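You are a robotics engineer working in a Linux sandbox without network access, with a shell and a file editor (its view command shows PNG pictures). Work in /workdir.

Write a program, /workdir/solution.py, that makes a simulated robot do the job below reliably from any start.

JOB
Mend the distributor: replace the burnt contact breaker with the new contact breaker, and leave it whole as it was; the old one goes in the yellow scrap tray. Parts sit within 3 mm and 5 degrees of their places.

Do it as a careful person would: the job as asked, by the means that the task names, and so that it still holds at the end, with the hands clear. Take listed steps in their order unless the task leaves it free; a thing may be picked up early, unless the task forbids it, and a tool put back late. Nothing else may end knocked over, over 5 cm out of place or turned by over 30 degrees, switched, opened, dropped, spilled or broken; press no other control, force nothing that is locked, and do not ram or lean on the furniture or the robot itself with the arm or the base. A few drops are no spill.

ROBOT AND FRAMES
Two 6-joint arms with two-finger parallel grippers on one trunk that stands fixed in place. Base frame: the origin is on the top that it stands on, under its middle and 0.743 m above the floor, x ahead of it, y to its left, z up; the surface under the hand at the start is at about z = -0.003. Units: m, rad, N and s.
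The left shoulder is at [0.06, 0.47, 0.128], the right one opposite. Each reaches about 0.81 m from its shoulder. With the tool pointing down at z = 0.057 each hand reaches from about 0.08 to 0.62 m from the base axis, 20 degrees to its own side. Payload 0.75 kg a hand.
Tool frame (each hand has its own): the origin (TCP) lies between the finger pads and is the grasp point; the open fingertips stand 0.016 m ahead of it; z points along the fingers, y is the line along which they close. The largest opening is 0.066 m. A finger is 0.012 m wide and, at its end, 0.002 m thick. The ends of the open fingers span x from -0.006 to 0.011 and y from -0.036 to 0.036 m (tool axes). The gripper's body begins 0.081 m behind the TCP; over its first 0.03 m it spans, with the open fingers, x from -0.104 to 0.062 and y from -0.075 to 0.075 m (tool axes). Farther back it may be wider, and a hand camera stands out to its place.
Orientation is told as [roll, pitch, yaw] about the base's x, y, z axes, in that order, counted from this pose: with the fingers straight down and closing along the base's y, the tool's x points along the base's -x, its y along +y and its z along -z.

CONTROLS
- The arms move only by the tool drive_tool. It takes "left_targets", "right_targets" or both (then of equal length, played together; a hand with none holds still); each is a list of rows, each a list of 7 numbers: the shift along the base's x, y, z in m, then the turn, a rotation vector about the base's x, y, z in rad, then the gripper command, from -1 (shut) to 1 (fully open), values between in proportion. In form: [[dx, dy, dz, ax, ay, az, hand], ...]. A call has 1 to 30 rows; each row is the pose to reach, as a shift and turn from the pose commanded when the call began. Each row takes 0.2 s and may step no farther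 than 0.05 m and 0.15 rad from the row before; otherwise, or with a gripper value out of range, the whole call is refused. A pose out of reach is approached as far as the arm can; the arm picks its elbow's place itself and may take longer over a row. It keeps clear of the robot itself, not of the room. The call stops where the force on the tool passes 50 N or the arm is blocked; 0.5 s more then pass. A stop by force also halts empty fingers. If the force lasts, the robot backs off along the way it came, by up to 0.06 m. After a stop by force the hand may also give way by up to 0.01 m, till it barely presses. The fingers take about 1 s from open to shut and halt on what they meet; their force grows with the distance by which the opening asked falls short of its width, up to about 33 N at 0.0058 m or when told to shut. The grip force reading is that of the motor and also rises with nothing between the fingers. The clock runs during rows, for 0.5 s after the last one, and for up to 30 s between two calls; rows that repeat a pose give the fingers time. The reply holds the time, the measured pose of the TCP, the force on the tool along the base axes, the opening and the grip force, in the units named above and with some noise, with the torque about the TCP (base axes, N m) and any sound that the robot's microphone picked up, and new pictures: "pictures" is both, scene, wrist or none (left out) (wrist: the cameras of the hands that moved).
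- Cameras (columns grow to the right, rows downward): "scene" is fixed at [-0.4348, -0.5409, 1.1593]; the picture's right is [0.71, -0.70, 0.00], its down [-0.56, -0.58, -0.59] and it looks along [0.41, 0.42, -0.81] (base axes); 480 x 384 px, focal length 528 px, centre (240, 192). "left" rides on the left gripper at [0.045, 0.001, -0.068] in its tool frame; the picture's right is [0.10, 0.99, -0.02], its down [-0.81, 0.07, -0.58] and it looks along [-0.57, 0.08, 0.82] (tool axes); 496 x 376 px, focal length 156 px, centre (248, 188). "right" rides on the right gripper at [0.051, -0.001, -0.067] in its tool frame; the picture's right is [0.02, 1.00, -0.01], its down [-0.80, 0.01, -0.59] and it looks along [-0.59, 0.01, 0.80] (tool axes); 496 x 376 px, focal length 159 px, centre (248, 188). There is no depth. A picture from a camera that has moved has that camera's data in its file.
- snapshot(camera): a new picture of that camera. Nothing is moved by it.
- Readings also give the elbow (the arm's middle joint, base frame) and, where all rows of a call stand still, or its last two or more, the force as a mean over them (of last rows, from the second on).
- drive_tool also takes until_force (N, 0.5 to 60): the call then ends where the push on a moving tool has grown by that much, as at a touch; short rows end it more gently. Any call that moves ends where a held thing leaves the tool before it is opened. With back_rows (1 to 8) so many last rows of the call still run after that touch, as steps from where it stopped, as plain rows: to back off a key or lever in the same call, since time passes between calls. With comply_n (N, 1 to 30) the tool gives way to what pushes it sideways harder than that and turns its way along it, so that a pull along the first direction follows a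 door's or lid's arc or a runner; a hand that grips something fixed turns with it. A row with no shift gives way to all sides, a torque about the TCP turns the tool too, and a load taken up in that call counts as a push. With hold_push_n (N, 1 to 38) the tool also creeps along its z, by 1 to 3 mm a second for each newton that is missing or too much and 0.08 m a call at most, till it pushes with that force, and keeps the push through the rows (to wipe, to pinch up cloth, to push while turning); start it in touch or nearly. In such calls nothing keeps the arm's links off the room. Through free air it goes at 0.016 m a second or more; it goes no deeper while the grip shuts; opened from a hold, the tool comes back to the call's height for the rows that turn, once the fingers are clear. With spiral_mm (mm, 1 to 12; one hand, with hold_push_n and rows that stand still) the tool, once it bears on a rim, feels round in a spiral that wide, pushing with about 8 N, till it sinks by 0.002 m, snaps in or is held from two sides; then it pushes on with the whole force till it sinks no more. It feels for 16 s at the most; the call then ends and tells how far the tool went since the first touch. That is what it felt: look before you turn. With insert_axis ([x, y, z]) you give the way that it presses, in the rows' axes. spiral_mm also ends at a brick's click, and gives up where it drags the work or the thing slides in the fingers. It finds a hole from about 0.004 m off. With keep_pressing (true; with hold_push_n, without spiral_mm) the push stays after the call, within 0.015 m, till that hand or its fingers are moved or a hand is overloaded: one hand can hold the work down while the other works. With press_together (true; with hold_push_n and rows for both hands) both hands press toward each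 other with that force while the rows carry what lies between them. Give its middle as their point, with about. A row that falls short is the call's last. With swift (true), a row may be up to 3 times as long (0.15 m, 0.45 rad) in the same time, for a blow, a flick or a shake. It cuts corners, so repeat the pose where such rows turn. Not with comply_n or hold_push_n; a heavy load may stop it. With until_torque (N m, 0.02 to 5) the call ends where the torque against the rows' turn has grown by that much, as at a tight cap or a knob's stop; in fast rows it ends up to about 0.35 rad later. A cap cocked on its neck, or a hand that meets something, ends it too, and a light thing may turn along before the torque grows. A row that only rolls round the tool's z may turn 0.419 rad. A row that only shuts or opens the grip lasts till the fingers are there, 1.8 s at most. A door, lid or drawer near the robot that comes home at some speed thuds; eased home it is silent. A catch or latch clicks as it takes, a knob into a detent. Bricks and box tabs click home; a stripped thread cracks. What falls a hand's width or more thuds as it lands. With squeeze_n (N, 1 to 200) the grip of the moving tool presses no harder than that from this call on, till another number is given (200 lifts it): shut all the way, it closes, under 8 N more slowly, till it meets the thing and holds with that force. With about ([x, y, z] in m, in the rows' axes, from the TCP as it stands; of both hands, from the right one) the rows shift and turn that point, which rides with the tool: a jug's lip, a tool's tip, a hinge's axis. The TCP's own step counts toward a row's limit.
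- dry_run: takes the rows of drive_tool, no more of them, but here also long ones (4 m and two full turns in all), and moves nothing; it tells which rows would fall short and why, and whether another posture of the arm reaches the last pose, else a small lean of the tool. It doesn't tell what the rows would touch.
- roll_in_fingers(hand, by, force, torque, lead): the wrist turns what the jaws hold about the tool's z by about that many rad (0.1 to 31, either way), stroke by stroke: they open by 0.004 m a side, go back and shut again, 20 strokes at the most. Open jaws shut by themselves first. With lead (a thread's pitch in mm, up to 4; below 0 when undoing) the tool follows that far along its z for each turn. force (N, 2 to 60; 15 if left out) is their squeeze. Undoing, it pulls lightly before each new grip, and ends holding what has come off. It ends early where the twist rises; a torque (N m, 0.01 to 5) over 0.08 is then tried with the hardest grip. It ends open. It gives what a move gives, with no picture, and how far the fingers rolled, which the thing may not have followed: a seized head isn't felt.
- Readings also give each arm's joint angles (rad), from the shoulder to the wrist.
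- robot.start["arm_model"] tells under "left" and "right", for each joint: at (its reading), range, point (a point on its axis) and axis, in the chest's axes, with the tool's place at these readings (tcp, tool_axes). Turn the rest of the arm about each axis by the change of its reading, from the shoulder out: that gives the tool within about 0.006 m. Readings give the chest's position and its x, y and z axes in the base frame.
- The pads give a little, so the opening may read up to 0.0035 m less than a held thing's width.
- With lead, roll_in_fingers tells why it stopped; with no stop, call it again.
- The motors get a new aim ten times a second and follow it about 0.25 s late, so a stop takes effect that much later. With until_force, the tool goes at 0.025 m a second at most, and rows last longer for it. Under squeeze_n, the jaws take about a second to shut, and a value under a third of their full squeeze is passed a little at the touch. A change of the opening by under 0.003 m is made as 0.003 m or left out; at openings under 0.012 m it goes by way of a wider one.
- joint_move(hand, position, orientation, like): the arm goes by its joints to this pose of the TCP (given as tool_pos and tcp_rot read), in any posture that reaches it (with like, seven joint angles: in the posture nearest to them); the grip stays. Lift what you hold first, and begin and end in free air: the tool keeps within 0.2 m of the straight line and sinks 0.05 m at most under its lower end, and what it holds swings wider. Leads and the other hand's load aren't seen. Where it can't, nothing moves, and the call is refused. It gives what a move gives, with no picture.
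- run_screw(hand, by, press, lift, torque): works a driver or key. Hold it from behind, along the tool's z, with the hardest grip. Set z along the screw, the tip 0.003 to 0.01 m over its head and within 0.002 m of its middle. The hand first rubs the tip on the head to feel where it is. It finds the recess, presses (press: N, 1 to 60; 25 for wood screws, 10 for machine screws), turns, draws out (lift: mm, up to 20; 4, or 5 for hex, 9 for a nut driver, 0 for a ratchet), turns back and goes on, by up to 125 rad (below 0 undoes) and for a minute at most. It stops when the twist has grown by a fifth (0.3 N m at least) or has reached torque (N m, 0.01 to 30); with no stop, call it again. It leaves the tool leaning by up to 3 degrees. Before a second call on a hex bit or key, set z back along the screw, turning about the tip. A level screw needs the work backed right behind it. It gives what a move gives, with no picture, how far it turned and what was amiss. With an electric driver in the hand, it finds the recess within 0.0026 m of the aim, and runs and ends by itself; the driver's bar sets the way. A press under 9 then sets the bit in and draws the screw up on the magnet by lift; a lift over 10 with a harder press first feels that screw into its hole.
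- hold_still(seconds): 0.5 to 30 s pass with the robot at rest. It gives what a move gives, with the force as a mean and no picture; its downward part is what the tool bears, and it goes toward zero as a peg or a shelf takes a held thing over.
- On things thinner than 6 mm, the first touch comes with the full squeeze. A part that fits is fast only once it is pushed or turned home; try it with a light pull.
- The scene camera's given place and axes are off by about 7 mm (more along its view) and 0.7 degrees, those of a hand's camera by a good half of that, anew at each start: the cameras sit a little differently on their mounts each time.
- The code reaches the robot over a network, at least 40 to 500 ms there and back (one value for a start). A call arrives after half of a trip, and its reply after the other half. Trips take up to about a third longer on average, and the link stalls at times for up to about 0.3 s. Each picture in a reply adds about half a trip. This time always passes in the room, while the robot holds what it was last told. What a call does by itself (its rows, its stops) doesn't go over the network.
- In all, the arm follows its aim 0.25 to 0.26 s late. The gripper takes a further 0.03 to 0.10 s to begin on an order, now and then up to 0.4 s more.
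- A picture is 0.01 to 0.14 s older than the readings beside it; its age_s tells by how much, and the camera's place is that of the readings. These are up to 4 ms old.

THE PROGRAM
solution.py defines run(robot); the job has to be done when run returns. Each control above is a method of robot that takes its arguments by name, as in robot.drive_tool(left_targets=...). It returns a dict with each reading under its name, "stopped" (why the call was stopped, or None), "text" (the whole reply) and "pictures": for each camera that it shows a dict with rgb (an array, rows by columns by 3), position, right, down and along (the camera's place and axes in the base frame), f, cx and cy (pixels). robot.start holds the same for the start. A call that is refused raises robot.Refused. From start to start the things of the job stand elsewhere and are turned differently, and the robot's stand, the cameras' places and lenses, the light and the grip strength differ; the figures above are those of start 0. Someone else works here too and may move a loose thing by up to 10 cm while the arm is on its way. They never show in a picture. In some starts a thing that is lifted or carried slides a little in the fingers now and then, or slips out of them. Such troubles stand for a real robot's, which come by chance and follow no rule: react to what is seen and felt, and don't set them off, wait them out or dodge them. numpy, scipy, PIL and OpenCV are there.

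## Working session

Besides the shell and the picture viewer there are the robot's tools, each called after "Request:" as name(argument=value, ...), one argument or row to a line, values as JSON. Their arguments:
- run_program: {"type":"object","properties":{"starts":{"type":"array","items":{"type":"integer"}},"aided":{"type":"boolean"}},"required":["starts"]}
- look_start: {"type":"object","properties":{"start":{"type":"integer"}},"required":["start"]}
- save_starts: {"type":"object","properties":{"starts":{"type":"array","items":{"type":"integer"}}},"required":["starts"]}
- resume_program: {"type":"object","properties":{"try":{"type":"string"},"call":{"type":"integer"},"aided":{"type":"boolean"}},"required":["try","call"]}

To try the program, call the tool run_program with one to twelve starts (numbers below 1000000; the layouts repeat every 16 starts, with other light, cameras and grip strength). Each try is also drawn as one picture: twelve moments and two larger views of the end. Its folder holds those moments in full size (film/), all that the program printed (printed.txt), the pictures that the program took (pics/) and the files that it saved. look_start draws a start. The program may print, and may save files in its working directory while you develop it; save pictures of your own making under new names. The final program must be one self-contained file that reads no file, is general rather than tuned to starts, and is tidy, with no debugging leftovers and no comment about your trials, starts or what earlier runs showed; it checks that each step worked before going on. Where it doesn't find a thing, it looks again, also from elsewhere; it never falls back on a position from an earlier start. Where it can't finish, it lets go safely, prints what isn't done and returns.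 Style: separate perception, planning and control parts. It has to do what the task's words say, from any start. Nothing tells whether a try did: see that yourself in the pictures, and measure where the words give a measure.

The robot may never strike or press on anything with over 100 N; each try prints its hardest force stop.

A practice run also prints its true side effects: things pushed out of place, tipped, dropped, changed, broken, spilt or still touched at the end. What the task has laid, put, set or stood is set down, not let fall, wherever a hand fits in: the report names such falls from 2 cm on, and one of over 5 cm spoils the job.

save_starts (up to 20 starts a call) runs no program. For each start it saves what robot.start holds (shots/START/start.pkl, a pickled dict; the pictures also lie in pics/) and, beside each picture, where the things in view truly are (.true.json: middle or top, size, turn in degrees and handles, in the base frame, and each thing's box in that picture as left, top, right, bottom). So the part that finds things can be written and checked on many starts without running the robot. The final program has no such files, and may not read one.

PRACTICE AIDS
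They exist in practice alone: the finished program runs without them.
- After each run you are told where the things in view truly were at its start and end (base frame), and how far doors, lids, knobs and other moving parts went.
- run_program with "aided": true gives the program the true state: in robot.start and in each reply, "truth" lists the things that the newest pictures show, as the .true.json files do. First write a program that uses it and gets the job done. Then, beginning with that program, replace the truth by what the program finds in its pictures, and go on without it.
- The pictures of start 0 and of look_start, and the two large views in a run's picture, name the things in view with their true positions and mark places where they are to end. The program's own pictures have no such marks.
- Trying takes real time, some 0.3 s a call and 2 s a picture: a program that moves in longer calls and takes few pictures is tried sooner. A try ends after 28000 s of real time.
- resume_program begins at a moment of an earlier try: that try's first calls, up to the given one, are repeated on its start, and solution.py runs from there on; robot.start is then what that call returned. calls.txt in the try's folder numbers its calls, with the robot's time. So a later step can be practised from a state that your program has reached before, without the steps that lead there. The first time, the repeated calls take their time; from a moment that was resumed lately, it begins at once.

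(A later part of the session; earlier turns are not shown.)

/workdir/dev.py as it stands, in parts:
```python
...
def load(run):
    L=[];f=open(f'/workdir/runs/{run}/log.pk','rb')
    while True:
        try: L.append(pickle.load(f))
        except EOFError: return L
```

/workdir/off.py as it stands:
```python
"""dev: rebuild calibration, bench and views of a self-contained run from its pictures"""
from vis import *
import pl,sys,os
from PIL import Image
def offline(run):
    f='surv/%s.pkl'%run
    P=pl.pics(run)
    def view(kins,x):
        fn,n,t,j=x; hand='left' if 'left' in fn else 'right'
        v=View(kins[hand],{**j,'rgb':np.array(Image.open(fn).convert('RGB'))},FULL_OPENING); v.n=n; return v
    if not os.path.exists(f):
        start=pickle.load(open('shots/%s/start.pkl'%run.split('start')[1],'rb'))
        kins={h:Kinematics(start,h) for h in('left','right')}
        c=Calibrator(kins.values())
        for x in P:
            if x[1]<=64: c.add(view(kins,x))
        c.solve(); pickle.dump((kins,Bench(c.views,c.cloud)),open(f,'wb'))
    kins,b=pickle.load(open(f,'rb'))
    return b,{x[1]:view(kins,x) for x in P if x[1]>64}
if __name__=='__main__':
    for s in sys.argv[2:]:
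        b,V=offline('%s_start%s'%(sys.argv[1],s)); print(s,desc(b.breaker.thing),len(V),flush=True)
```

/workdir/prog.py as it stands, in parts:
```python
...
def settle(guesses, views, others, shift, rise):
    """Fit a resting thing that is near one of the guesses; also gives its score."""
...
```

```bash
cd /workdir && grep -n -B6 -A8 "!!!!" runs/044_start233/out.txt | grep -v travel | cut -c1-260 | head -50; cat tl.py
```

```text
101-#230   has_moved dust shield False TRUE [112.00  74.00  88.00] yaw -95.0 tilt 0
102-#237    creep l -> True dir [-0.03 -0.00 -1.00] miss [-0.08  1.09 -3.64] [-0.11 -0.07  0.09] 14.0/3 10.7/3 7.4/4 4.5/2 1.8/3 1.0/3 -3.6/1
103-#238    grip 0.0 -> 65.0 {'squeeze_n': 15}
104-#239    grip 64.0 -> 65.1 {}
105-   #240 t=383.8 drive_tool: stopped in row 2 (left hand): the held thing left the tool; the commanded pose is now the measured one
106-#240    creep l -> exc dir [ 0.00 -0.03  1.00] miss [  0.34   0.57 -21.68] [ 0.57 -0.02 -0.12] 21.7/-0
107:#240 !!!! dust shield: the left arm stopped in row 2 (left hand): the held thing left the tool; the commanded pose is now the measured one; trying again
108-#240   choose_grip dust shield L w 55 [111.19  70.38 112.08] yaw -110 lean 0 cpu 0.1
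109-#250    creep l -> True dir [-0.00 -0.00  1.00] miss [-0.07 -0.16  0.43] [0.00 0.04 0.16] 28.2/4 22.2/4 16.8/2 15.3/3 13.1/4 10.3/4 5.0/3 4.2/4 1.7/4 -0.4/4
113-#254    grip 66.0 -> 66.0 {}
--
421-#817      settle 3 views [  61.93 -127.91    0.93] yaw -0.1 tilt 1.0 score 1.68 cpu 0.9
422-#817   measure burnt breaker True [  61.93 -127.91    0.93] yaw -0.1 tilt 1.0 TRUE [  60.00 -127.00   -1.00] yaw -1.0 tilt 0
423:#817 !!!! The distributor is mended.
import sys,dev,numpy as np
run,a,b,part=sys.argv[1],int(sys.argv[2]),int(sys.argv[3]),sys.argv[4]
for n,name,k,d in dev.load(run):
    if a<=n<=b:
        h='left' if 'left_targets' in k or k.get('camera')=='left' else 'right'
        t=[(t['centre'],t['yaw'],t['tilt']) for t in d.get('truth',[]) or [] if t['name']==part]
        print(n,name[:5],h[0],d.get('time_s'),d.get(h+'_tool_pos'),d.get(h+'_gripper_width'),d.get(h+'_finger_force'),d.get(h+'_contact_force'),t,d.get('heard',''),(d.get('stopped') or '')[:60])
```

```bash
cd /workdir && ./lg 044_start236 520 680 f | grep -v travel | cut -c1-260; cat src/40_find.py
```

```text
#525    creep r -> True dir [ 0.40  0.07 -0.91] miss [ 1.00 -0.77  0.63] [0.13 0.01 0.27] 8.4/1 5.9/1 2.4/0 1.5/1 0.9/0 0.2/1
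#531    creep r -> True dir [ 0.12  0.08 -0.99] miss [-0.13 -0.77 -0.02] [-0.26  0.05 -0.05] 12.3/-2 12.2/1 10.3/3 4.4/1 2.5/3 0.1/1
#537    creep r -> True dir [ 0.18 -0.03 -0.98] miss [ 0.68 -0.17  0.33] [ 0.08  0.00 -0.05] 15.4/1 5.0/3 1.8/2 0.7/1 0.2/1
#538   in hand: moved [ 0.09  0.00 -0.02] [-0.03 -0.07 -0.60] score 1.74 [72.97 62.22 98.18] yaw -85.7 tilt 0.2 TRUE [70.00 64.00 99.00] yaw -87.0 tilt 0 w 25.7
#544    creep r -> False dir [-0.05  0.01 -1.00] miss [0.07 0.30 2.53] [ 0.47 -0.07  0.07] 15.7/0 12.9/5 6.8/2 4.7/2 3.0/3 2.5/8
#547    relax r clicked False 2.8/-3/6 side [ 0.08 -0.09]
#547    press r clicked False -0.0/3/7 -0.2/13/5 2.6/-3/6 side [0.09 0.01]
#548    grip 34.4 -> 34.7 {}
#557    creep r -> True dir [0.21 0.03 0.98] miss [0.45 1.60 1.16] [ 0.51  0.00 -0.07] 17.6/2 17.4/2 14.4/2 13.7/3 10.4/4 6.5/3 5.5/4 1.9/4 -1.3/-1
#564    creep r -> True dir [-0.46  0.38  0.80] miss [-0.40  0.56 -0.41] [0.02 0.11 0.04] 19.5/4 13.1/5 10.4/6 8.2/6 5.5/6 2.2/6 -0.1/-2
#567    grip 66.0 -> 65.7 {}
#573      settle 3 views [99.33 54.23 85.69] yaw 45.8 tilt 0.2 score 1.33 cpu 0.6
#573   measure new breaker True [99.33 54.23 85.69] yaw 45.8 tilt 0.2 TRUE [69.00 65.00 86.00] yaw -87.0 tilt 0
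#573   sits_right new breaker False [26.87 -8.84  0.18] [  0.38   2.76 132.92] TRUE [69.00 65.00 86.00] yaw -87.0 tilt 0
#573   choose_grip new breaker L w 25.4 [ 96.67  56.25 105.14] yaw 137 lean 2 cpu 0.5
#580    grip 66.0 -> 66.0 {}
#589      settle 3 views [71.74 63.59 84.98] yaw -87.7 tilt 2.3 score 2.17 cpu 0.6
#589   measure new breaker True [71.74 63.59 84.98] yaw -87.7 tilt 2.3 TRUE [69.00 65.00 86.00] yaw -87.0 tilt 0
#589   has_moved cap False TRUE [ 99.00 282.00  -9.00] yaw -89.0 tilt 0
#589   has_moved rotor arm False TRUE [127.00 181.00  -9.00] yaw -61.0 tilt 0
#589   has_moved dust shield False TRUE [ 16.00 226.00  -9.00] yaw -87.0 tilt 0
#589   has_moved scrap tray False TRUE [  77.00 -185.00   -9.00] yaw -117.0 tilt 0
#589   choose_grip new breaker L w 25.4 [ 75.30  63.70 104.35] yaw 2 lean 2 cpu 0.6
#590    grip 34.4 -> 34.1 {}
#595   has_moved new breaker False TRUE [69.00 65.00 86.00] yaw -87.0 tilt 0
#600    creep l -> True dir [ 0.37 -0.04 -0.93] miss [ 0.72 -0.44 -1.21] [ 0.06 -0.10  0.06] 14.8/2 9.3/4 4.2/1 2.2/2 -1.4/2
#605    creep l -> True dir [-0.08  0.08 -0.99] miss [ 0.90 -0.27  0.31] [-0.13  0.09  0.09] 9.5/2 7.5/3 4.7/2 2.3/3 0.4/2
#606   has_moved new breaker False TRUE [69.00 65.00 86.00] yaw -87.0 tilt 0
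#612    creep l -> True dir [-0.06  0.05 -1.00] miss [-0.03 -0.55  0.02] [-0.14  0.05 -0.14] 12.1/3 10.3/2 8.0/2 4.5/2 1.7/3 0.0/2
#613    grip 0.0 -> 26.0 {'squeeze_n': 200}
#614    relax l clicked False 0.0/2/1 side [ 0.00 -0.10]
#621    creep l -> True dir [-0.00  0.01  1.00] miss [-0.73  0.06  0.62] [-0.12  0.15 -0.02] 16.3/3 13.6/3 10.9/3 6.8/2 4.4/4 1.3/5 -0.6/4
#622   in hand: moved [-0.35  0.47 -0.08] [ 0.09  0.03 -1.26] score 1.75 [ 71.34  63.18 103.79] yaw -86.5 tilt 2.0 TRUE [ 68.00  65.00 104.00] yaw -87.0 tilt 2 w 26.0
#622   choose_way GOAL [ 75.14  62.94 104.46] yaw 2 lean 0 cpu 0.2
#628    creep l -> True dir [-0.94 -0.00  0.35] miss [-0.79  0.37 -0.67] [ 0.17 -0.17  0.06] 14.1/1 11.7/2 7.7/1 5.1/2 2.6/2 -0.5/1
#630   in hand: moved [0.02 0.06 0.06] [ 0.01 -0.02 -0.05] score 1.87 [ 61.13  62.86 123.15] yaw -86.1 tilt 0.2 TRUE [ 57.00  65.00 124.00] yaw -86.0 tilt 0 w 26.0
#630   choose_way GOAL [ 75.16  62.87 104.51] yaw 2 lean 0 cpu 0.2
#637    creep l -> True dir [ 0.58 -0.03 -0.82] miss [ 0.03 -0.08 -0.60] [-0.04 -0.07 -0.23] 14.5/1 10.5/0 7.2/2 6.6/1 4.5/2 0.9/2 -0.5/2
#639    creep l -> True dir [ 0.21  0.03 -0.98] miss [-0.96  1.07  0.03] [ 0.92  0.10 -0.04] 6.3/3 0.2/-1
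#643    creep l -> True dir [ 0.41  0.12 -0.91] miss [-0.51 -0.11  0.11] [ 0.42 -0.05  0.19] 7.7/1 3.4/1 0.3/2
#644   in hand: moved [-0.01 -0.03  0.11] [ 0.01 -0.01 -0.24] score 1.77 [71.74 62.32 97.78] yaw -85.9 tilt 0.6 TRUE [68.00 65.00 99.00] yaw -86.0 tilt 1 w 26.0
#647    creep l -> False dir [-0.02  0.00 -1.00] miss [ 0.72 -0.25 11.58] [ 0.00  0.02 -0.01] 13.5/1 12.1/8 11.6/12
#648    relax l clicked False -0.2/6/1 side [-0.09 -0.20]
   #649 t=1133.5 drive_tool: the left tool went since the first touch: [0.0, 0.0002, -0.0107] | stopped in row 3 (left hand): it sank and bears again, or is held from two sides; the commanded pose is now the measured one
#649    seek l clicked False -0.2/6/1 -10.6/4/0 side [-0.08  0.25]
#653    relax l clicked False 0.0/1/1 side [0.00 0.00]
#653    press l clicked False 0.0/-1/1 0.0/-0/2 -0.0/10/3 -0.0/1/1 side [0.00 0.01]
#654    grip 34.4 -> 34.1 {}
#662    creep l -> True dir [-0.00  0.03  1.00] miss [-0.40 -0.50 -0.09] [-0.17  0.05 -0.11] 22.2/4 18.0/4 15.4/4 10.8/4 7.4/3 4.9/3 2.5/4 0.1/4
#667    creep l -> True dir [-0.65  0.03  0.76] miss [ 0.52 -0.05  0.14] [-0.22 -0.11 -0.08] 13.0/3 9.6/2 6.6/3 3.9/4 0.2/3
#669    grip 66.0 -> 66.0 {}
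#676      settle 3 views [72.04 62.16 84.93] yaw -86.4 tilt 0.1 score 2.13 cpu 0.6
#676   measure new breaker True [72.04 62.16 84.93] yaw -86.4 tilt 0.1 TRUE [69.00 64.00 86.00] yaw -86.0 tilt 0
#676   sits_right new breaker True [-0.11 -0.66 -0.71] [-0.92 -1.01 -0.12] TRUE [69.00 64.00 86.00] yaw -86.0 tilt 0
#676 ===== 6 put the dust shield back t=1176
#679   has_moved cap False TRUE [ 99.00 282.00  -9.00] yaw -89.0 tilt 0
#679   choose_grip dust shield L w 55 [ 18.55 221.61  14.86] yaw -90 lean 0 cpu 0.1
# ======================================================================================
# Perception: finding things
# ======================================================================================

class TopView:
    """The colours of the working area on one level, from sight lines that pass the known things."""

    CELL = 2 * MM

    def __init__(self, views, height, things=()):
        x, y = np.meshgrid(np.arange(-0.08, 0.36, self.CELL), np.arange(-0.45, 0.45, self.CELL), indexing="ij")
        self.points = np.stack([x, y, np.full_like(x, height)], -1)
        scores, tints, count = (np.zeros((*x.shape, depth)) for depth in (len(PAINTS), 3, 1))
        for view in views:
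            pixels, sight = view.project(self.points), self.points - view.eye
            covered = ndimage.binary_dilation(view.mask([*things, *view.hand]), iterations=2)
            shown = ((-sight[..., 2] > 0.4 * np.linalg.norm(sight, axis=-1)) & view.contains(self.points)
                     & (look_up(np.uint8(covered), pixels) == 0))
            if shown.any():
                colours = view.colours(pixels)[shown]
                backdrop = np.median(colours, 0)
                scores[shown] += paint_scores(colours, backdrop)
                tints[shown] += log_colours(colours) - log_colours(backdrop)
                count[shown] += 1
        self.scores, self.tints = (scores - 0.5) / (count + 0.5), tints / np.maximum(count, 1)
        self.certainty = np.minimum(count / 4, 1)

    def _blurred(self, image, width):
        return cv2.GaussianBlur(image, (0, 0), width / self.CELL).reshape(image.shape)

    def _peaks(self, score, spacing, least):
        peaks = (score == ndimage.maximum_filter(score, int(2 * spacing / self.CELL))) & (score > least)
        return list(self.points[peaks][np.argsort(-score[peaks])])

    def spots(self, paint, radius):
        """Middles of the patches of this paint, the clearest first."""
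        return self._peaks(self._blurred(self.scores[..., PAINTS.index(paint)], radius / 2), 2 * radius, -0.7)

    def new_spots(self, earlier, radius):
        """Middles of the patches that an earlier top view does not show, the clearest first."""
        change, certainty = self.tints - earlier.tints, self.certainty
        change -= self._blurred(change * certainty, 2 * radius) / self._blurred(certainty + 1e-6, 2 * radius)
        change -= change.mean(-1, keepdims=True) / 2  # shadows come and go
        score = self._blurred(np.linalg.norm(change * certainty, axis=-1), radius / 3)
        return self._peaks(score, 1.25 * radius, 0.1)

    def largest_patch(self, paint):
        labels, _ = ndimage.label(ndimage.binary_opening(self.scores[..., PAINTS.index(paint)] > 0.4, iterations=2))
        sizes = np.bincount(labels.ravel())[1:]
        return self.points[labels == 1 + sizes.argmax()] if len(sizes) else np.zeros((0, 3))


def turns_of(thing, span, step=15 * DEG, about=None):
    """The thing turned about the vertical, by up to `span` either way."""
    return [thing.turned(UP * angle, thing.position if about is None else about) for angle in angles(step, span)]


def settle(guesses, views, others, shift, rise):
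    """Fit a resting thing that is near one of the guesses; also gives its score."""
    matcher = Matcher(guesses[0], views, others)
    fits = []
    for rough in matcher.best(guesses, level_lattice(2 * MM, shift), 3, with_edges=False):
        turn = 10 * DEG if len(guesses) > 1 else 0
        near, = matcher.best(turns_of(rough, turn, 5 * DEG), level_lattice(0.8 * MM, min(shift, 4 * MM)))
        fits.append(fit_edges(near, views, leeway(2, rise / MM, 0, 0.4 * turn / DEG), others)[0])
    scores = [matcher.score(fit) for fit in fits]
    return fits[np.argmax(scores)], max(scores)


def attitudes(period, step):
    """Orientations all round, for a thing that looks the same after a turn of `period` about its axis."""
    return [rot_z(azimuth) @ rot_y(tip) @ rot_z(spin - azimuth)
            for tip in np.linspace(0, np.pi, 1 + round(np.pi / step))
            for azimuth in np.linspace(0, 2 * np.pi, max(1, round(2 * np.pi * np.sin(tip) / step)), endpoint=False)
            for spin in np.linspace(0, period, max(1, round(period / step)), endpoint=False)]


def fit_tumbled(guess, period, views, others, floor):
    """Fit a thing that lies any way up somewhere near a guess; also gives how much it explains."""
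    centre, radius = guess.centroid, guess.ball[1]
    rough, matcher = (TumbleMatcher(guess, views, others, floor, blur) for blur in (radius / 25, 0))
    centred = pose(-apply(inverse(guess.frame), centre))

    def all_round(middle, step):
        return [guess.at(pose(middle, axes) @ centred) for axes in attitudes(period, step)]

    def refined(thing):
        near, = rough.best([thing], lattice(radius / 20, *radius / 7 * np.eye(3)))
        return fit_edges(near, views, leeway(3, 3, 10, 10), others, (3, 2.5, 2, 1.5, 1, 1))[0]

    wide, narrow = lattice(radius / 6, *np.diag([30, 30, 24]) * MM), lattice(radius / 10, *radius / 5.1 * np.eye(3))
    middle = np.median([blob.centroid for blob in rough.best(all_round(centre, 90 * DEG), wide, 3)], 0)
    starts = rough.best(all_round(middle, 22.5 * DEG), narrow, 16) + rough.best(turns_of(guess, period / 2), narrow, 2)
    best = max(map(refined, starts), key=matcher.score)
    for _ in range(4):
        turns = [angle * DEG * axis for axis in best.frame[:3, :3].T for angle in (-12, 12, 180)]
        best, last = max([best, *(refined(best.turned(turn)) for turn in turns)], key=matcher.score), best
        if matcher.score(best) < matcher.score(last) + 0.01:
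            break
    return best, matcher.score(best)


def right_way_up(thing, views, others):
    """The new breaker as it is, or turned over: only the side of its copper spring tells these apart."""
    def copper(candidate):
        total = 0.0
        for view in views:
            spring = Thing(SPRING_END, candidate.frame, candidate.scale)
            points, _ = spring.visible_surface(view, [candidate, *others, *view.hand])
            if len(points):
                colours = view.colours(view.project(points)[None])[0]
                total += paint_scores(colours, colours.mean(0))[:, :2].max(1).sum()
        return total

    turned_over = thing.turned(np.pi * thing.frame[:3, 0])
    return turned_over if copper(turned_over) > copper(thing) + 20 else thing


def fit_in_hand(thing, view, others, is_round):
    """Fit a held thing, which may have slid and turned between the pads; also gives its score."""
    axes, pads = view.tool[:3, :3], apply(view.tool, PAD_POINT)
    shifts = lattice(0.8 * MM, 8 * MM * axes[:, 0], 8 * MM * axes[:, 2])
    spins = angles(5 * DEG, 0 if is_round else 10 * DEG)
    matcher = Matcher(thing, [view], others, paint_weight=0.25)

    def fitted(start, swing):
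        spread = np.r_[np.array([0.7, 0.4, 0.5]) * MM, np.array([swing, swing, 0 if is_round else 2]) * DEG, 0]
        return fit_edges(start, [view], spread, others, axes=axes)[0]

    def merit(fit):
        return matcher.score(fit) - 0.02 * fit.offset_from(thing) / MM

    best = fitted(thing, 0.3)
    for _ in range(6):
        swings = angles(5 * DEG, 5 * DEG if matcher.score(best) > 1.15 else 30 * DEG)
        turns = [swing * axes[:, 1] + spin * thing.frame[:3, 2] for swing in swings for spin in spins]
        starts = matcher.best([best.turned(turn, pads) for turn in turns], shifts, 3)
        rival = max((fitted(start, 1.0) for start in starts), key=merit)
        if merit(rival) < merit(best) + 0.05:
            break
        best = rival
    return best, matcher.score(best)


def clearness(camera, thing, others):
    """How large and how completely a camera sees a thing."""
    shown, _ = thing.visible_surface(camera, [*others, *camera.hand], 14)
    return len(shown) ** 2 / np.sum((thing.centre - camera.eye) ** 2)


def clearest_views(views, thing, others, count):
    worth = np.array([clearness(view, thing, others) for view in views])
    return [views[index] for index in np.argsort(-worth)[:count] if worth[index] > 0]


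def find_seated_cap(views):
    """The cap on the distributor, with its x axis pointing away from the vacuum can."""
    for spot in TopView(views, 1.5 * BODY_HEIGHT * MM).spots("red", 0.03)[:3]:
        guesses = [Thing(CAP, pose([*spot[:2], BODY_HEIGHT * scale * MM], rot_z(turn * DEG)), scale)
                   for scale in np.arange(0.96, 1.21, 0.04) for turn in range(0, 90, 15)]
        middling = guesses[len(guesses) // 2]
        matcher = Matcher(middling, clearest_views(views, middling, (), 6), paint_weight=0.5)
        fits = []
        for rough in matcher.best(guesses, lattice(3 * MM, *15 * MM * np.eye(3)), 3):
            near, = matcher.best(turns_of(rough, 8 * DEG, 4 * DEG), lattice(MM, *2 * MM * np.eye(3)))
            fits.append(fit_edges(near, views, leeway(4, 4, 0, 5, 0.03), reaches=(3, 2, 2, 1.5, 1, 1, 1))[0])
        cap = max(fits, key=matcher.score)
        if matcher.score(cap) > 1.2:
            return max((cap.turned(UP * quarter * np.pi / 2, cap.position) for quarter in range(4)),
                       key=lambda turned: stand_score(turned, views))
    raise StepFailed("the distributor is not in sight")


def stand_score(cap, views):
    """How well the views show the distributor's foot and vacuum can where this cap has them."""
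    plate, pedestal, can = stand_under(cap)
    return sum(Matcher(thing, clearest_views(views, thing, others, 5), others).score(thing)
               for thing, others in ((plate, [cap, pedestal, can]), (can, [cap, pedestal])))


def find_mast(views, others):
    """Where the robot's own mast stands as the calibrated arms see it."""
    foot = Thing(MAST_FOOT, pose())
    near = clearest_views(views, foot, others, 10)
    foot, = Matcher(foot, near, others).best([foot], lattice(1.5 * MM, *np.diag([12, 12, 4]) * MM))
    return fit_edges(foot, near, leeway(3, 2, 0, 0), others)[0].frame


def find_leaflet(cloud, floor):
    """A wedge behind the board on which most of the cloud's points lie."""
    within_reach = np.hypot(cloud[:, 0] - 0.2, cloud[:, 1]) < 0.45
    points = cloud[within_reach & (cloud[:, 2] > floor + 0.02) & (cloud[:, 2] < 0.4)]
    if len(points) < 30:
        raise StepFailed("the leaflet's stand is not in sight")
    a, b, c = points[np.random.default_rng(0).integers(len(points), size=(3, 300))]
    normals = unit(np.cross(b - a, c - a) + 1e-9)
    in_plane = np.abs(normals @ points.T - np.sum(normals * a, 1)[:, None]) < 4 * MM
    board = points[in_plane[in_plane.sum(1).argmax()]]
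    normal = np.linalg.svd(board - board.mean(0), full_matrices=False)[2][2]
    normal *= np.sign(normal[0])
    frame = pose([*board.mean(0)[:2], floor], rot_z(np.arctan2(normal[1], normal[0])))
    local = apply(inverse(frame), board) / MM
    top, slope = local[:, 2].max() + 20, -normal[2] / np.hypot(*normal[:2])
    foot, ridge = slope * (np.array([0, top]) - local[:, 2].mean())
    profile = [(foot, 0), (ridge, top), (ridge + 60, top), (ridge + 60, 0)]
    ends = local[:, 1].min() - 35, local[:, 1].max() + 35
    return Thing([Loft("light", *([(x, end, z) for x, z in profile] for end in ends))], frame)


def find_tray(views, floor, things):
    """The yellow tray, or None."""
    patch = TopView(views, floor + TRAY_HEIGHT * MM, things).largest_patch("yellow")
    if len(patch) * TopView.CELL ** 2 < 0.06 ** 2:
        return None
    middle, sides, angle = cv2.minAreaRect(np.float32(patch[:, :2] / MM))
    rough = Thing(tray(*sides), pose([*np.multiply(middle, MM), floor], rot_z(angle * DEG)))
    near = clearest_views(views, rough, things, 6)
    return fit_edges(rough, near, leeway(3, 0, 0, 3, 0.03), things, (3, 2, 1.5, 1))[0]
```

```bash
cd /workdir && python tl.py 044_start233 222 242 "dust shield" | cut -c1-220; ./lg 044_start233 210 290 | grep "grip" | cut -c1-160; python - <<'E'
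import dev
for n,name,k,d in dev.load('044_start233'):
    if 237<=n<=240: print(n,k,'\n',d['text'][:700],'\n')
E
```

```text
222 drive l 364.7 [0.1112, 0.066, 0.1601] 0.0656 0.1 [1.4, -7.4, 0.2] [([0.112, 0.074, 0.1], -95.0, 0)]  
223 drive l 366.0 [0.1099, 0.0672, 0.1385] 0.0656 0.1 [-0.8, -0.3, 2.3] [([0.112, 0.074, 0.1], -95.0, 0)]  
224 snaps l None None None None None [([0.112, 0.074, 0.1], -95.0, 0)]  
225 drive l 367.4 [0.1098, 0.0676, 0.1339] 0.0656 0.0 [0.8, 0.1, 2.5] [([0.112, 0.074, 0.1], -95.0, 0)]  
226 drive l 368.4 [0.1094, 0.0669, 0.1305] 0.0656 0.1 [-0.4, 0.5, 1.8] [([0.112, 0.074, 0.1], -95.0, 0)]  
227 drive l 369.5 [0.1104, 0.0659, 0.1281] 0.0656 0.0 [0.5, 0.0, 2.5] [([0.112, 0.074, 0.1], -95.0, 0)]  
228 drive l 370.6 [0.1115, 0.0656, 0.1261] 0.0656 0.0 [-0.2, -0.7, 3.1] [([0.112, 0.074, 0.1], -95.0, 0)]  
229 drive l 371.7 [0.1119, 0.0667, 0.1242] 0.0656 0.0 [0.1, -0.9, 2.4] [([0.112, 0.074, 0.1], -95.0, 0)]  
230 snaps l None None None None None [([0.112, 0.074, 0.1], -95.0, 0)]  
231 drive l 373.2 [0.1123, 0.0669, 0.1214] 0.0656 0.2 [0.3, 0.1, 2.7] [([0.112, 0.074, 0.1], -95.0, 0)]  
232 drive l 374.2 [0.1118, 0.067, 0.1181] 0.0656 0.1 [0.2, -0.1, 2.9] [([0.112, 0.074, 0.1], -95.0, 0)]  
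233 drive l 375.3 [0.112, 0.067, 0.1148] 0.0656 0.1 [-1.4, -0.2, 3.6] [([0.112, 0.074, 0.1], -95.0, 0)]  
234 drive l 376.3 [0.1112, 0.0671, 0.1119] 0.0656 0.1 [-0.3, -0.1, 2.1] [([0.112, 0.074, 0.1], -95.0, 0)]  
235 drive l 377.4 [0.1113, 0.0668, 0.1092] 0.0656 0.0 [-0.2, -0.5, 3.0] [([0.112, 0.074, 0.1], -95.0, 0)]  
236 drive l 378.4 [0.1112, 0.0667, 0.1084] 0.0656 0.1 [-0.2, -1.2, 3.4] [([0.112, 0.074, 0.1], -95.0, 0)]  
237 drive l 379.4 [0.1112, 0.068, 0.1038] 0.0656 0.1 [-0.1, -2.7, 1.4] [([0.112, 0.074, 0.1], -95.0, 0)]  
238 drive l 380.9 [0.1112, 0.0679, 0.1037] 0.065 13.7 [0.3, 0.2, 0.7] [([0.112, 0.074, 0.1], -95.0, 0)]  
239 drive l 382.2 [0.1112, 0.0679, 0.1037] 0.0651 4.5 [-0.1, 0.0, 0.5] [([0.112, 0.074, 0.1], -95.0, 0)]  
240 drive l 383.8 [0.1116, 0.0676, 0.1085] 0.063 0.2 [0.4, -1.1, 0.4] [([0.112, 0.074, 0.1], -95.0, 0)]  stopped in row 2 (left hand): the held thing left the tool; 
241 drive l 385.4 [0.1115, 0.0675, 0.1123] 0.063 0.1 [0.7, 0.6, -3.5] [([0.112, 0.074, 0.1], -95.0, 0)]  
242 drive l 386.5 [0.1119, 0.0671, 0.1183] 0.063 0.1 [0.7, -0.8, -3.6] [([0.112, 0.074, 0.1], -95.0, 0)]  
#210    grip 66.0 -> 65.6 {}
#219   choose_grip dust shield L w 55 [112.94  70.24 112.09] yaw -80 lean 0 cpu 0.1
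#220    grip 64.0 -> 65.6 {}
#238    grip 0.0 -> 65.0 {'squeeze_n': 15}
#239    grip 64.0 -> 65.1 {}
#240   choose_grip dust shield L w 55 [111.19  70.38 112.08] yaw -110 lean 0 cpu 0.1
#254    grip 66.0 -> 66.0 {}
#263   choose_grip dust shield L w 55 [111.15  70.43 112.36] yaw -110 lean 0 cpu 0.1
#264    grip 64.0 -> 66.0 {}
#280    grip 0.0 -> 55.2 {'squeeze_n': 15}
237 {'left_targets': [[4.728822430639934e-05, 8.10440474097035e-05, -0.0005010727505303236, -0.0010044142519185877, 0.00027121145733218855, -0.0015603232845201858, 0.940407575870766], [4.6178838615684725e-05, 8.219005920619138e-05, -0.0010016574222815322, -0.0010015210616065695, 0.00028460452727133384, -0.0015934809532532485, 0.940407575870766]]} 
 time_s: 379.4
left_tool_pos: [0.1112, 0.068, 0.1038]
left_tcp_rot: [0.023, -0.019, -1.447]
left_contact_force: [-0.1, -2.7, 1.4]
left_moment: [0.22, 0.0, 0.01]
left_gripper_width: 0.0656
left_finger_force: 0.1
left_joint angles: [1.456, 0.211, 0.0, 1.719, -0.024, 1.196, 0.017]
left_elbow: [0.074, 0.3498, 0.4089]
right_tool_pos: [0.2003, -0.3983, 0.3105]
right_tcp_rot: [0.0, 0.002, -0.002]
right_contact_force: [-2.1, -0.7, -2.9]
right_moment: [0.07, -0.11, -0.02]
right_gripper_width: 0.066
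right_finger_force: 0.1
right_joint angles: [0.471, -0.613, 0.0, 1.834, 0.0, 1.923, 0.471]
right_elbow: [-0.05, -0.5261, 0.408]
left joints allow a turn about the tool's z of: [2.967, -2.967]
chest position 

238 {'left_targets': [[0.0, 0.0, 0.0, 0.0, 0.0, 0.0, -1.0], [0.0, 0.0, 0.0, 0.0, 0.0, 0.0, -1.0], [0.0, 0.0, 0.0, 0.0, 0.0, 0.0, -1.0]], 'squeeze_n': 15} 
 time_s: 380.9
left_tool_pos: [0.1112, 0.0679, 0.1037]
left_tcp_rot: [0.021, -0.019, -1.447]
left_contact_force: [0.3, 0.2, 0.7]
left_mean force: [0.07, -0.68, 2.62]
left_moment: [-0.18, 0.13, 0.07]
left_gripper_width: 0.065
left_finger_force: 13.7
left_joint angles: [1.456, 0.211, 0.0, 1.719, -0.024, 1.194, 0.017]
left_elbow: [0.074, 0.3498, 0.4089]
right_tool_pos: [0.2003, -0.3983, 0.3105]
right_tcp_rot: [0.0, 0.002, -0.002]
right_contact_force: [-1.7, -0.8, -4.5]
right_mean force: [-1.93, -0.46, -3.68]
right_moment: [0.06, -0.14, 0.01]
right_gripper_width: 0.066
right_finger_force: 0.1
right_joint angles: [0.471, -0.613, 0.0, 1.834, 0.0, 1.923, 0.471]
right_elbow: [-0.05, -0.5261, 0.408]
l 

239 {'left_targets': [[0.0, 0.0, 0.0, 0.0, 0.0, 0.0, 0.940407575870766], [0.0, 0.0, 0.0, 0.0, 0.0, 0.0, 0.940407575870766], [0.0, 0.0, 0.0, 0.0, 0.0, 0.0, 0.940407575870766]]} 
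 time_s: 382.2
left_tool_pos: [0.1112, 0.0679, 0.1037]
left_tcp_rot: [0.023, -0.019, -1.447]
left_contact_force: [-0.1, 0.0, 0.5]
left_mean force: [0.48, -0.24, 0.35]
left_moment: [-0.19, 0.23, -0.04]
left_gripper_width: 0.0651
left_finger_force: 4.5
left_joint angles: [1.456, 0.211, 0.0, 1.719, -0.024, 1.194, 0.017]
left_elbow: [0.074, 0.3498, 0.4089]
right_tool_pos: [0.2003, -0.3983, 0.3105]
right_tcp_rot: [0.0, 0.002, -0.002]
right_contact_force: [-1.8, -1.2, -4.5]
right_mean force: [-2.16, -0.52, -3.3]
right_moment: [0.08, -0.14, -0.01]
right_gripper_width: 0.066
right_finger_force: 0.1
right_joint angles: [0.471, -0.613, 0.0, 1.834, 0.0, 1.923, 0.471]
right_elbow: [-0.05, -0.5261, 0.408] 

240 {'left_targets': [[0.00010158031183257754, -0.0009004853436749144, 0.006019285646098202, -0.000827123021860151, 0.0002676459328879665, -0.00036439859844843246, 0.940407575870766], [0.00030482154575973974, -0.0026622010007127106, 0.012091630864491845, -0.010014178934136624, -0.0008407816548385795, -0.0001678789988730416, 0.940407575870766]]} 
 time_s: 383.8
left_tool_pos: [0.1116, 0.0676, 0.1085]
left_tcp_rot: [0.024, -0.007, -1.45]
left_contact_force: [0.4, -1.1, 0.4]
left_moment: [0.01, 0.02, 0.02]
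left_gripper_width: 0.063
left_finger_force: 0.2
left_joint angles: [1.456, 0.213, 0.0, 1.7, -0.024, 1.222, 0.012]
left_elbow: [0.0741, 0.3491, 0.4089]
right_tool_pos: [0.2003, -0.3983, 0.3104]
right_tcp_rot: [0.0, 0.002, -0.002]
right_contact_force: [1.4, 1.0, 1.3]
right_moment: [-0.03, 0.11, -0.04]
right_gripper_width: 0.066
right_finger_force: 0.1
right_joint angles: [0.471, -0.613, 0.0, 1.834, 0.0, 1.922, 0.471]
right_elbow: [-0.05, -0.5261, 0.408]
left joints allow a turn about the tool's z of: [2.967, -2.967]
chest position: [-0 
```

```bash
cd /workdir
grep -n "settle(" src/*.py devjob.py fake.py off.py; cat ed.py rp.py; cat src/50_plan.py
```

```text
src/40_find.py:58:def settle(guesses, views, others, shift, rise):
src/45_bench.py:134:                fits.append(settle(turns_of(guess, np.pi), near, others, 14 * MM, 2 * MM))
src/45_bench.py:180:            thing, score = settle(guesses, views, self.things(part), shift, rise)
def sub(f,a,b,c=1):
    f='/workdir/src/'+f if not f.startswith('/') else f
    s=open(f).read(); assert a in s,(f,a); assert c!=1 or s.count(a)==1,('multiple',a); open(f,'w').write(s.replace(a,b))
"""dev: replay helpers"""
from vis import *
import dev,glob,prog
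def job(run,step):
    f=glob.glob('/workdir/runs/%s/ck_*_s%d.pkl'%(run,step))[0]; return pickle.load(open(f,'rb'))
def views(run,j):
    out={}
    for n,name,k,d in dev.load(run):
        if name=='snapshot' and k['camera']!='scene':
            a=j.arms[k['camera']=='right']; v=View(a.kin,d['pictures'][a.hand],d.get(a.hand+'_gripper_width',w[a.hand])); v.truth={t['name']:t for t in d.get('truth',[]) or []}; v.n=n; out[n]=v
        elif 'left_gripper_width' in d: w={h:d[h+'_gripper_width'] for h in('left','right')}
    return out
# ======================================================================================
# Planning
# ======================================================================================

TRAVEL_GAP = 12 * MM              # kept on fast moves
NEAR_GAPS = 6 * MM, 3 * MM, 1.5 * MM  # kept on slow ones; the lesser only where there is no other way
RUN_UP = 12 * MM                  # straight way that the arm needs to get on its line
FLOOR_ERROR = 6 * MM              # by which the bench may seem lower in one place than in another
MOST_SLANT = 62 * DEG             # of the hand, from pointing straight down

Grip = collections.namedtuple("Grip", "tool hold")  # `tool` is its pose in the part's axes
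Way = collections.namedtuple("Way", "hover entry gate end")  # tool poses that lead into a tight place


def straight_path(kin, start, end, pace, swing=0.10):
    """Joint angles that lead the tool along a line, rolling within the wrist's range."""
    ends = kin.tool(start), kin.tool(end)
    count = int(np.ceil(max(1, distance(*ends) / pace, abs(end[5] - start[5]) / swing)))
    while True:
        path = []
        for share in np.linspace(0, 1, count + 1):
            blend = (1 - share) * ends[0] + share * ends[1]
            along = unit(blend[:3, 2])
            across = unit(np.cross(along, [1, 0, 0]))
            q = kin.joints(pose(blend[:3, 3], np.c_[np.cross(across, along), across, along]))
            q[5] = (1 - share) * start[5] + share * end[5]
            path.append(q)
        tools = [kin.tool(q) for q in path]
        if max(np.linalg.norm(difference(a, b)[3:]) for a, b in zip(tools[1:], tools)) <= swing + 0.01 or count > 200:
            return path[1:]
        count += 1 + count // 4


class Space:
    """The room that an arm has among some things, with its load given in the tool's axes."""

    MOUNTS = robot_mounts(pose())
    PALM, FOREARM = Thing(PALM, pose()), Thing(FOREARM, pose())

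    def __init__(self, kin, floor, things, opening, load=None):
        self.kin, self.floor, self.things, self.load = kin, floor, things, load
        self.points = np.vstack([thing.outline for thing in things])
        self.carried = [jaws(round(opening, 3)), self.PALM] + ([load] if load else [])
        self.guarded = guarded_hand(round(opening, 3)).outline

    def gap(self, tool):
        """Least distance from the things; negative where the pose cannot be taken."""
        if self.kin.margin(tool) < 0.02 or self.height(tool) < -FLOOR_ERROR - MM:
            return -1
        outlines = [apply(tool, thing.outline) for thing in self.carried]
        joints = self.kin.joints(tool)
        elbow, _, _, axes = self.kin.chain(joints)
        forearm = pose(elbow, np.c_[np.cross(axes[2], axes[3]), axes[2], axes[3]])
        own = np.vstack([*outlines, apply(forearm, self.FOREARM.outline)])
        in_tool = apply(inverse(tool), self.points)
        return min(outlines[1][:, 2].min() - self.floor, *(thing.gap(own) for thing in self.things),
                   *(thing.gap(in_tool) for thing in self.carried), self._guard_gap(joints),
                   *(0.4 * apart(tool, barred) for barred in self.kin.barred))

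    def height(self, tool):
        """Height of the lowest point of the hand and its load over the bench."""
        return min((thing.outline @ tool[2, :3]).min() for thing in self.carried) + tool[2, 3] - self.floor

    def _guard_gap(self, joints):
        """Room left before the robot, which goes by its bare readings, holds the hand off its own body."""
        hand = apply(self.kin.tool(joints - self.kin.offsets), self.guarded)
        return min(thing.gap(hand) for thing in self.MOUNTS) - MM

    def is_free(self, start, end, needed, tight_spots=()):
        """Whether a straight move keeps a gap; away from tight spots, if any are named, a wider one."""
        path = straight_path(self.kin, self.kin.joints(start), self.kin.joints(end), 12 * MM, 0.12)
        least_height = min(self.height(start), self.height(end), TRAVEL_GAP) - 2 * MM
        for q in path[::-3] + path[-2::-3] + path[-3::-3]:
            tool = self.kin.tool(q)
            away = min((distance(tool, spot) for spot in tight_spots), default=0)
            if self.height(tool) < least_height or self.gap(tool) < needed + min(0.2 * away, TRAVEL_GAP):
                return False
        return True

    def way_out(self, tool, needed=NEAR_GAPS[0]):
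        """The nearest pose with room to travel that a slow, straight move reaches; or None."""
        here = self.gap(tool)
        if here >= TRAVEL_GAP:
            return tool
        directions = [-tool[:3, 2], UP] + [unit(UP + aside * level(angle)) for aside in (0.3, 0.8, 3)
                                           for angle in angles(45 * DEG, np.pi)]
        for length in np.arange(0.008, 0.25, 0.008):
            gaps = [self.gap(shifted(tool, length * direction)) for direction in directions]
            for direction, gap in zip(directions, gaps):
                if gap >= TRAVEL_GAP:
                    return shifted(tool, length * direction)
            directions = [d for d, gap in zip(directions, gaps) if gap >= min(here - 0.5 * MM, needed)]
        return None

    def route(self, start, end):
        """Poses through which to travel to `end`, if need be by way of the resting pose; or None."""
        if short := self._short_route(start, end):
            return short
        rest = resting_pose(np.sign(self.kin.shoulder[1]))
        there = self._short_route(rest, end)
        back = there and self._short_route(start, rest)
        return back and back + there

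    def _short_route(self, start, end):
        """The shortest way with two corners at most; or None."""
        stops = [start, *self._corners(start)], [end, *self._corners(end)]
        pairs = sorted(itertools.product(*(range(len(side)) for side in stops)), key=lambda pair: (
            distance(start, stops[0][pair[0]]) + distance(stops[0][pair[0]], stops[1][pair[1]])
            + distance(stops[1][pair[1]], end) + 0.02 * np.count_nonzero(pair)))
        for tight_spots in ((start, end), ()):
            free = functools.partial(self.is_free, needed=TRAVEL_GAP - 2 * MM, tight_spots=tight_spots)
            reached = functools.cache(lambda side, index: index == 0 or free(stops[side][0], stops[side][index]))
            for a, b in pairs:
                if reached(0, a) and reached(1, b) and free(stops[0][a], stops[1][b]):
                    return stops[0][a:a + bool(a)] + stops[1][b:b + bool(b)] + [end]
        return None

    def _corners(self, tool):
        """Poses above and round a pose, mostly towards the shoulder; some with the hand straightened."""
        inward = unit((self.kin.shoulder - tool[:3, 3]) * [1, 1, 0])
        swerves = (0, 0), (0.06, 0), (0.14, 0), (0.24, 0.02), (0.05, 0.06), (0.06, -0.02), (0.06, 0.02)
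        corners = [shifted(tool, rise * UP + pull * inward + [ahead, 0, 0])
                   for rise in (0, 0.025, 0.06, 0.11, 0.17, 0.23) for pull, ahead in swerves]
        corners += [pointing_down(tool[:3, 3] + rise * UP + pull * inward, np.arctan2(-inward[1], -inward[0]))
                    for rise in (0.06, 0.14, 0.22) for pull in (0, 0.1, 0.2)]
        return [corner for corner in corners[1:] if corner[2, 3] < 0.34 and self.kin.margin(corner) > 0.02]

    def viewpoints(self, thing, others, count, least_rise):
        """Tool poses from which the hand's camera sees a thing well, and from different sides."""
        top = np.r_[thing.centre[:2], thing.outline[:, 2].max()]
        tools, sights, worth = [], [], []
        for yaw, back in itertools.product(angles(30 * DEG, np.pi), (0.0, 0.04, 0.10)):
            for rise in least_rise + np.array([0, 0.023, 0.06, 0.11, 0.17]):
                tool = pointing_down(top + rise * UP - back * level(yaw), yaw)
                if self.gap(tool) >= TRAVEL_GAP:
                    joints = self.kin.joints(tool)
                    camera = Camera(self.kin, joints - self.kin.offsets, FULL_OPENING, self.load)
                    tools.append(tool)
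                    sights.append(unit(thing.centre - camera.eye))
                    worth.append(clearness(camera, thing, others) / (1 + 0.15 * joints[5] ** 2))
                    break
        chosen, worth = [], np.array(worth)
        while len(chosen) < count and worth.any():
            best = worth.argmax()
            chosen.append(tools[best])
            worth = worth * np.minimum(np.sum((sights - sights[best]) ** 2, 1), 1)
        return sorted(chosen, key=lambda tool: self.kin.joints(tool)[5])


class Planner:
    """Chooses arms, grips, places and the ways to them."""

    MOST_PLACES = 60  # for putting a part down, that one search thinks through

    def __init__(self, bench, kinematics):
        self.bench, self.kinematics = bench, kinematics
        self.bad_spots, self.bad_tools = [], []  # where putting down and taking have not worked
        self.places_tried = 0

    def choose_grip(self, part, stages):
        """Arm, grip and way for taking a part, so that it gets to the best of these stages."""
        for stage in stages:
            self.places_tried = 0
            if choice := self.pick(part, part.thing.frame, part.seated, stage):
                return choice
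        raise StepFailed(f"no hand gets at the {part.name}")

    def choose_way(self, kin, part, grip, stages):
        """The best of these stages at which a held part can be put down, and the way there."""
        for stage in stages:
            self.places_tried = 0
            if way := first(self.way_down(kin, part, grip, stage, needed) for needed in (*NEAR_GAPS, MM)):
                return stage, way
        raise StepFailed(f"there is no place to put the {part.name}")

    def space(self, kin, opening, load=None, but=None, with_bowl=True):
        return Space(kin, self.bench.floor, self.bench.things(but, with_bowl), opening, load)

    def nearest_arm(self, thing):
        return min(self.kinematics, key=lambda kin: np.linalg.norm(kin.shoulder - thing.centre))

    def opening(self, hold):
        return min((hold.width * self.bench.scale + 2 * hold.play) * MM, FULL_OPENING)

    def fingertips(self, tool, grip):
        """Height of the lowest point of the open fingers."""
        return (jaws(round(self.opening(grip.hold), 3)).outline @ tool[2, :3]).min() + tool[2, 3]

    # ---- taking ----

    @functools.cache
    def approaches(self, part, at_seat, to_seat):
        """All grips on a part, each with the pose, in the part's axes, in which the tool comes, and its awkwardness.

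        A hand that comes canted tips the part square to its pads as it shuts.
        """
        any_lean = np.r_[angles(10 * DEG, np.pi), angles(90 * DEG, np.pi) - 45 * DEG]
        leans = [0] if at_seat else angles(10 * DEG, 10 * DEG) if to_seat else any_lean
        cants = angles(15 * DEG, 0 if at_seat or to_seat else 30 * DEG)
        found = []
        for hold in (hold for hold in part.holds if hold.fits_seat or not (at_seat or to_seat)):
            skews = angles(10 * DEG, 0 if at_seat else hold.skew * DEG)
            for yaw, skew, lean, cant in itertools.product(np.multiply(hold.yaws, DEG), skews, leans, cants):
                wider = hold._replace(play=hold.play + 8 * cant ** 2)
                pads = pointing_down(np.multiply(hold.point, self.bench.scale * MM), yaw + skew)
                hand = pose(axes=rot_y(lean)) @ pose(-PAD_POINT)
                found.append((Grip(pads @ hand, wider), pads @ pose(axes=rotation([cant, 0, 0])) @ hand,
                              2 * abs(skew) + 3 * abs(cant) + 3 * (hold.width < 6) - 0.3 * hold.fits_seat))
        return found

    def options(self, part, place, at_seat, stage):
        """Arms, grips and tool poses for taking a part from a place towards a stage, each with its cost."""
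        to_seat = stage == Stage.GOAL and not part.scrap
        ground = self.bench.shape(part, place).lowest
        ground += 0.5 * MM if ground < self.bench.floor + 5 * MM else 2.2 * MM
        for grip, approach, awkward in self.approaches(part, at_seat, to_seat):
            if -place[2, :3] @ approach[:3, 2] < np.cos(MOST_SLANT):
                continue
            too_deep = max(ground - self.fingertips(place @ approach, grip), 0)
            tool = shifted(place @ approach, too_deep * UP)
            grip = Grip(shifted(grip.tool, too_deep * place[2, :3]), grip.hold)
            attitude = self.attitude(part, grip, stage) if too_deep < 4.5 * MM else None
            for kin in (kin for kin in self.kinematics if attitude is not None and kin.margin(tool) > 0.05):
                rolls = 0.2 * abs(kin.joints(tool)[5]) + 0.3 * to_seat * abs(kin.joints(part.seat @ grip.tool)[5])
                steepest = max(slant(tool), slant(attitude @ grip.tool), 40 * DEG)
                slants = 1.5 * slant(tool) + 2 * abs(tool[2, 1]) + 3 * steepest
                crowded = at_seat and not part.scrap and kin.shoulder[1] * self.bench.tray.thing.position[1] > 0
                behind_shaft = (at_seat or to_seat) and grip.tool[:2, 0] @ part.home[:2] < -1
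                failures = sum(apart(tool, bad) < 0.02 for bad in self.bad_tools)
                yield kin, grip, tool, (awkward + rolls + slants + crowded + behind_shaft + 200 * too_deep
                                        + 3 * np.linalg.norm(place[:3, 3] - kin.shoulder) + 0.5 * failures ** 2)

    def pick(self, part, place, at_seat, stage, gaps=NEAR_GAPS, tries=None):
        """Arm, grip and way for taking a part from a place so that it can be put down at a stage; or None."""
        options = sorted(self.options(part, place, at_seat, stage), key=lambda option: option[-1])[:tries]
        outline = self.bench.shape(part, place).outline
        for needed, (kin, grip, tool, _) in sorted(itertools.product(gaps, options),
                                                   key=lambda pair: 6 * MM / pair[0] + pair[1][-1]):
            as_held = tool @ inverse(grip.tool)
            fits = jaws(round(self.opening(grip.hold), 3)).gap(apply(inverse(tool), outline)) > MM
            way = fits and self.hand_way(kin, part, grip, as_held, at_seat, needed)
            if (way and self.load_way(kin, part, grip, as_held, at_seat, needed)
                    and self.way_down(kin, part, grip, stage, needed)):
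                return kin, grip, way
            if self.places_tried > self.MOST_PLACES:
                break
        return None

    # ---- ways into tight places ----

    def hand_way(self, kin, part, grip, place, at_seat, needed):
        """The way of the open hand round a part at a place; or None."""
        end, opening, thing = place @ grip.tool, self.opening(grip.hold), self.bench.shape(part, place)
        points = apply(inverse(end), thing.outline)
        near_pads = np.abs(points[:, 1]) > opening / 2 - (grip.hold.play + 3) * MM
        gate = FINGERTIP + 3 * MM - points[near_pads, 2].min(initial=FINGERTIP)
        wide = Space(kin, self.bench.floor, [*self.bench.things(part), thing], opening)
        near, back = self.space(kin, opening, None, part, not at_seat), -end[:3, 2]
        return self._way(near, wide, end, gate * back, (gate + RUN_UP) * back, needed)

    def load_way(self, kin, part, grip, place, at_seat, needed):
        """The way of a held part down to a place; or None."""
        opening, load = self.opening(grip.hold), self.bench.shape(part, inverse(grip.tool))
        gate = part.gate * self.bench.scale * MM if at_seat else 6 * MM
        clear_of_shaft = at_seat * 0.17 * (place[:3, 3] - self.bench.body.position) * [1, 1, 0]
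        entry = max(self.lift(part, place), gate + RUN_UP) * UP + clear_of_shaft
        return self._way(self.space(kin, opening, None, part, not at_seat), self.space(kin, opening, load, part),
                         place @ grip.tool, gate * UP, entry, needed)

    def lift(self, part, place):
        """How far a part is raised straight up from a place before it goes anywhere else."""
        return max(self.bench.is_on_top(place) * part.lift * self.bench.scale * MM, 18 * MM)

    def pressing_way(self, kin, part):
        """The way of the shut fingers onto the top of a seated part; or None."""
        top = part.thing.to_world([0, 0, part.thing.bounds[1, 2]])
        ends = [pointing_down(top, yaw) @ pose([-PAD_POINT[0], 0, -FINGERTIP]) for yaw in angles(30 * DEG, np.pi)]
        spaces = self.space(kin, 0, with_bowl=False), self.space(kin, 0)
        return first(self._way(*spaces, end, 4 * MM * UP, (4 * MM + RUN_UP) * UP, NEAR_GAPS[0])
                     for end in sorted(ends, key=lambda end: abs(kin.joints(end)[5])))

    @staticmethod
    def _way(near, wide, end, gate, entry, needed):
        """The way whose gate and entry lie by these shifts from its end; or None."""
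        entry = shifted(end, entry)
        if near.gap(end) < needed or near.gap(entry) < needed or not near.is_free(entry, end, needed):
            return None
        hover = wide.way_out(entry)
        return None if hover is None else Way(hover, entry, shifted(end, gate), end)

    # ---- putting down ----

    def attitude(self, part, grip, stage):
        """How a part in this grip is turned to put it down at a stage; or None if it cannot be."""
        if stage == Stage.ANYHOW or (stage == Stage.GOAL and part.scrap):
            return resting_on(grip.tool[:3, 2])
        if stage == Stage.GOAL:
            return pose() if grip.hold.fits_seat and slant(grip.tool) < 15 * DEG else None
        sides = unit(np.array({Stage.STANDING: [-UP], Stage.LYING: part.flanks, Stage.OVERTURNED: [UP]}[stage]))
        downs = sides @ grip.tool[:3, :3]  # in the tool's axes
        best = np.argmax(downs[:, 2] - np.abs(downs[:, 1]))
        if downs[best, 2] < np.cos(MOST_SLANT) or abs(downs[best, 1]) > 0.4:
            return None
        palm, own = (np.max(outline @ sides[best])
                     for outline in (apply(grip.tool, Space.PALM.outline), self.outline(part)))
        return resting_on(sides[best]) if palm < own - NEAR_GAPS[-1] else None

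    @functools.cache
    def outline(self, part):
        return self.bench.shape(part, pose()).outline

    def way_down(self, kin, part, grip, stage, needed):
        """The way of a held part to its goal, or to a free spot from which it can go on; or None."""
        attitude = self.attitude(part, grip, stage)
        if attitude is None:
            return None
        if stage == Stage.GOAL and not part.scrap:
            return self.load_way(kin, part, grip, part.seat, True, needed)
        if stage == Stage.GOAL:
            spots = [self.bench.tray.thing.position + TRAY_FLOOR * MM * UP]
        else:
            spots = itertools.islice(self._free_spots(part, np.multiply(part.depot, [1, np.sign(kin.shoulder[1])])), 12)
        for spot in spots:
            for place in self._places(kin, self.bench.shape(part, attitude), grip, spot):
                way = self.load_way(kin, part, grip, place, False, needed)
                if way and (stage in (Stage.GOAL, Stage.ANYHOW) or self._leads_on(part, place, stage)):
                    return way
                if self.places_tried > self.MOST_PLACES:
                    return None
        return None

    def _leads_on(self, part, place, stage):
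        self.places_tried += 1
        return self.pick(part, place, False, Stage(stage - 1), NEAR_GAPS[-1:], 24)

    def _places(self, kin, shape, grip, spot):
        """Poses of a shape, turned about the vertical, at a spot that the arm reaches; the easiest first."""
        lowest = min(shape.lowest, self.fingertips(shape.frame @ grip.tool, grip))
        foot = shifted(shape.frame, -np.r_[shape.centre[:2], lowest])
        places = [pose(spot, rot_z(turn)) @ foot for turn in angles(30 * DEG, np.pi)]
        return sorted((place for place in places if kin.margin(place @ grip.tool) > 0.1),
                      key=lambda place: np.abs(kin.joints(place @ grip.tool)[[3, 5]]).sum())

    def _free_spots(self, part, wish):
        """Spots with room round them, those near `wish` first."""
        radius = max(np.ptp(self.bench.shape(part, pose()).outline[:, 0]) / 2, 0.02)
        grid = np.array(list(itertools.product(np.arange(radius - 0.01, 0.22, 0.005), np.arange(-0.29, 0.295, 0.005))))
        room = np.full(len(grid), np.inf)
        for thing in self.bench.things(part):
            sides = ConvexHull(thing.outline[:, :2]).equations
            room = np.minimum(room, (grid @ sides[:, :2].T + sides[:, 2]).max(1) - radius)
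        for spot in self.bad_spots:
            room[np.linalg.norm(grid - spot[:2], axis=1) < 2 * radius] = 0
        merit = 15 * np.minimum(room, 0.035) - np.linalg.norm(grid - wish, axis=1)
        while (room > 0.012).any():
            spot = grid[np.argmax(np.where(room > 0.012, merit, -np.inf))]
            yield np.r_[spot, self.bench.floor]
            room[np.linalg.norm(grid - spot, axis=1) < 0.035] = 0


def first(candidates):
    return next(filter(None, candidates), None)


def resting_pose(side):
    return pointing_down([0.2, side * 0.40, 0.31], 0)


def survey_poses(side, farther):
    """Poses from which an arm sees its half of the bench, with every joint taking part; that much up and out."""
    poses = [(.20, .30, .31, -0.6, 0, -.3), (.16, .20, .31, 0.4, -.3, 0), (.20, .10, .31, 0, -.2, .25),
             (.14, .08, .28, -0.8, -.4, -.2), (.12, .14, .26, -1.6, 0, 0), (.15, .12, .25, -2.5, -.2, .1),
             (.14, .05, .24, -1.2, -.2, 0), (.13, .04, .24, 0, -.15, -.3), (.13, .10, .24, 1.0, .1, 0),
             (.08, .20, .24, 0, 0, 0), (.06, .24, .14, -0.6, -.4, -.3), (.04, .24, .09, -1.2, 0, 0),
             (.10, .24, .08, -1.9, -.2, .1), (.10, .24, .20, -1.0, .3, -.2), (.10, .28, .30, -0.5, 0, 0)]
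    return [pointing_down([x, side * (y + farther), z + farther], side * yaw, [side * roll, pitch, 0])
            for x, y, z, yaw, roll, pitch in poses]
```

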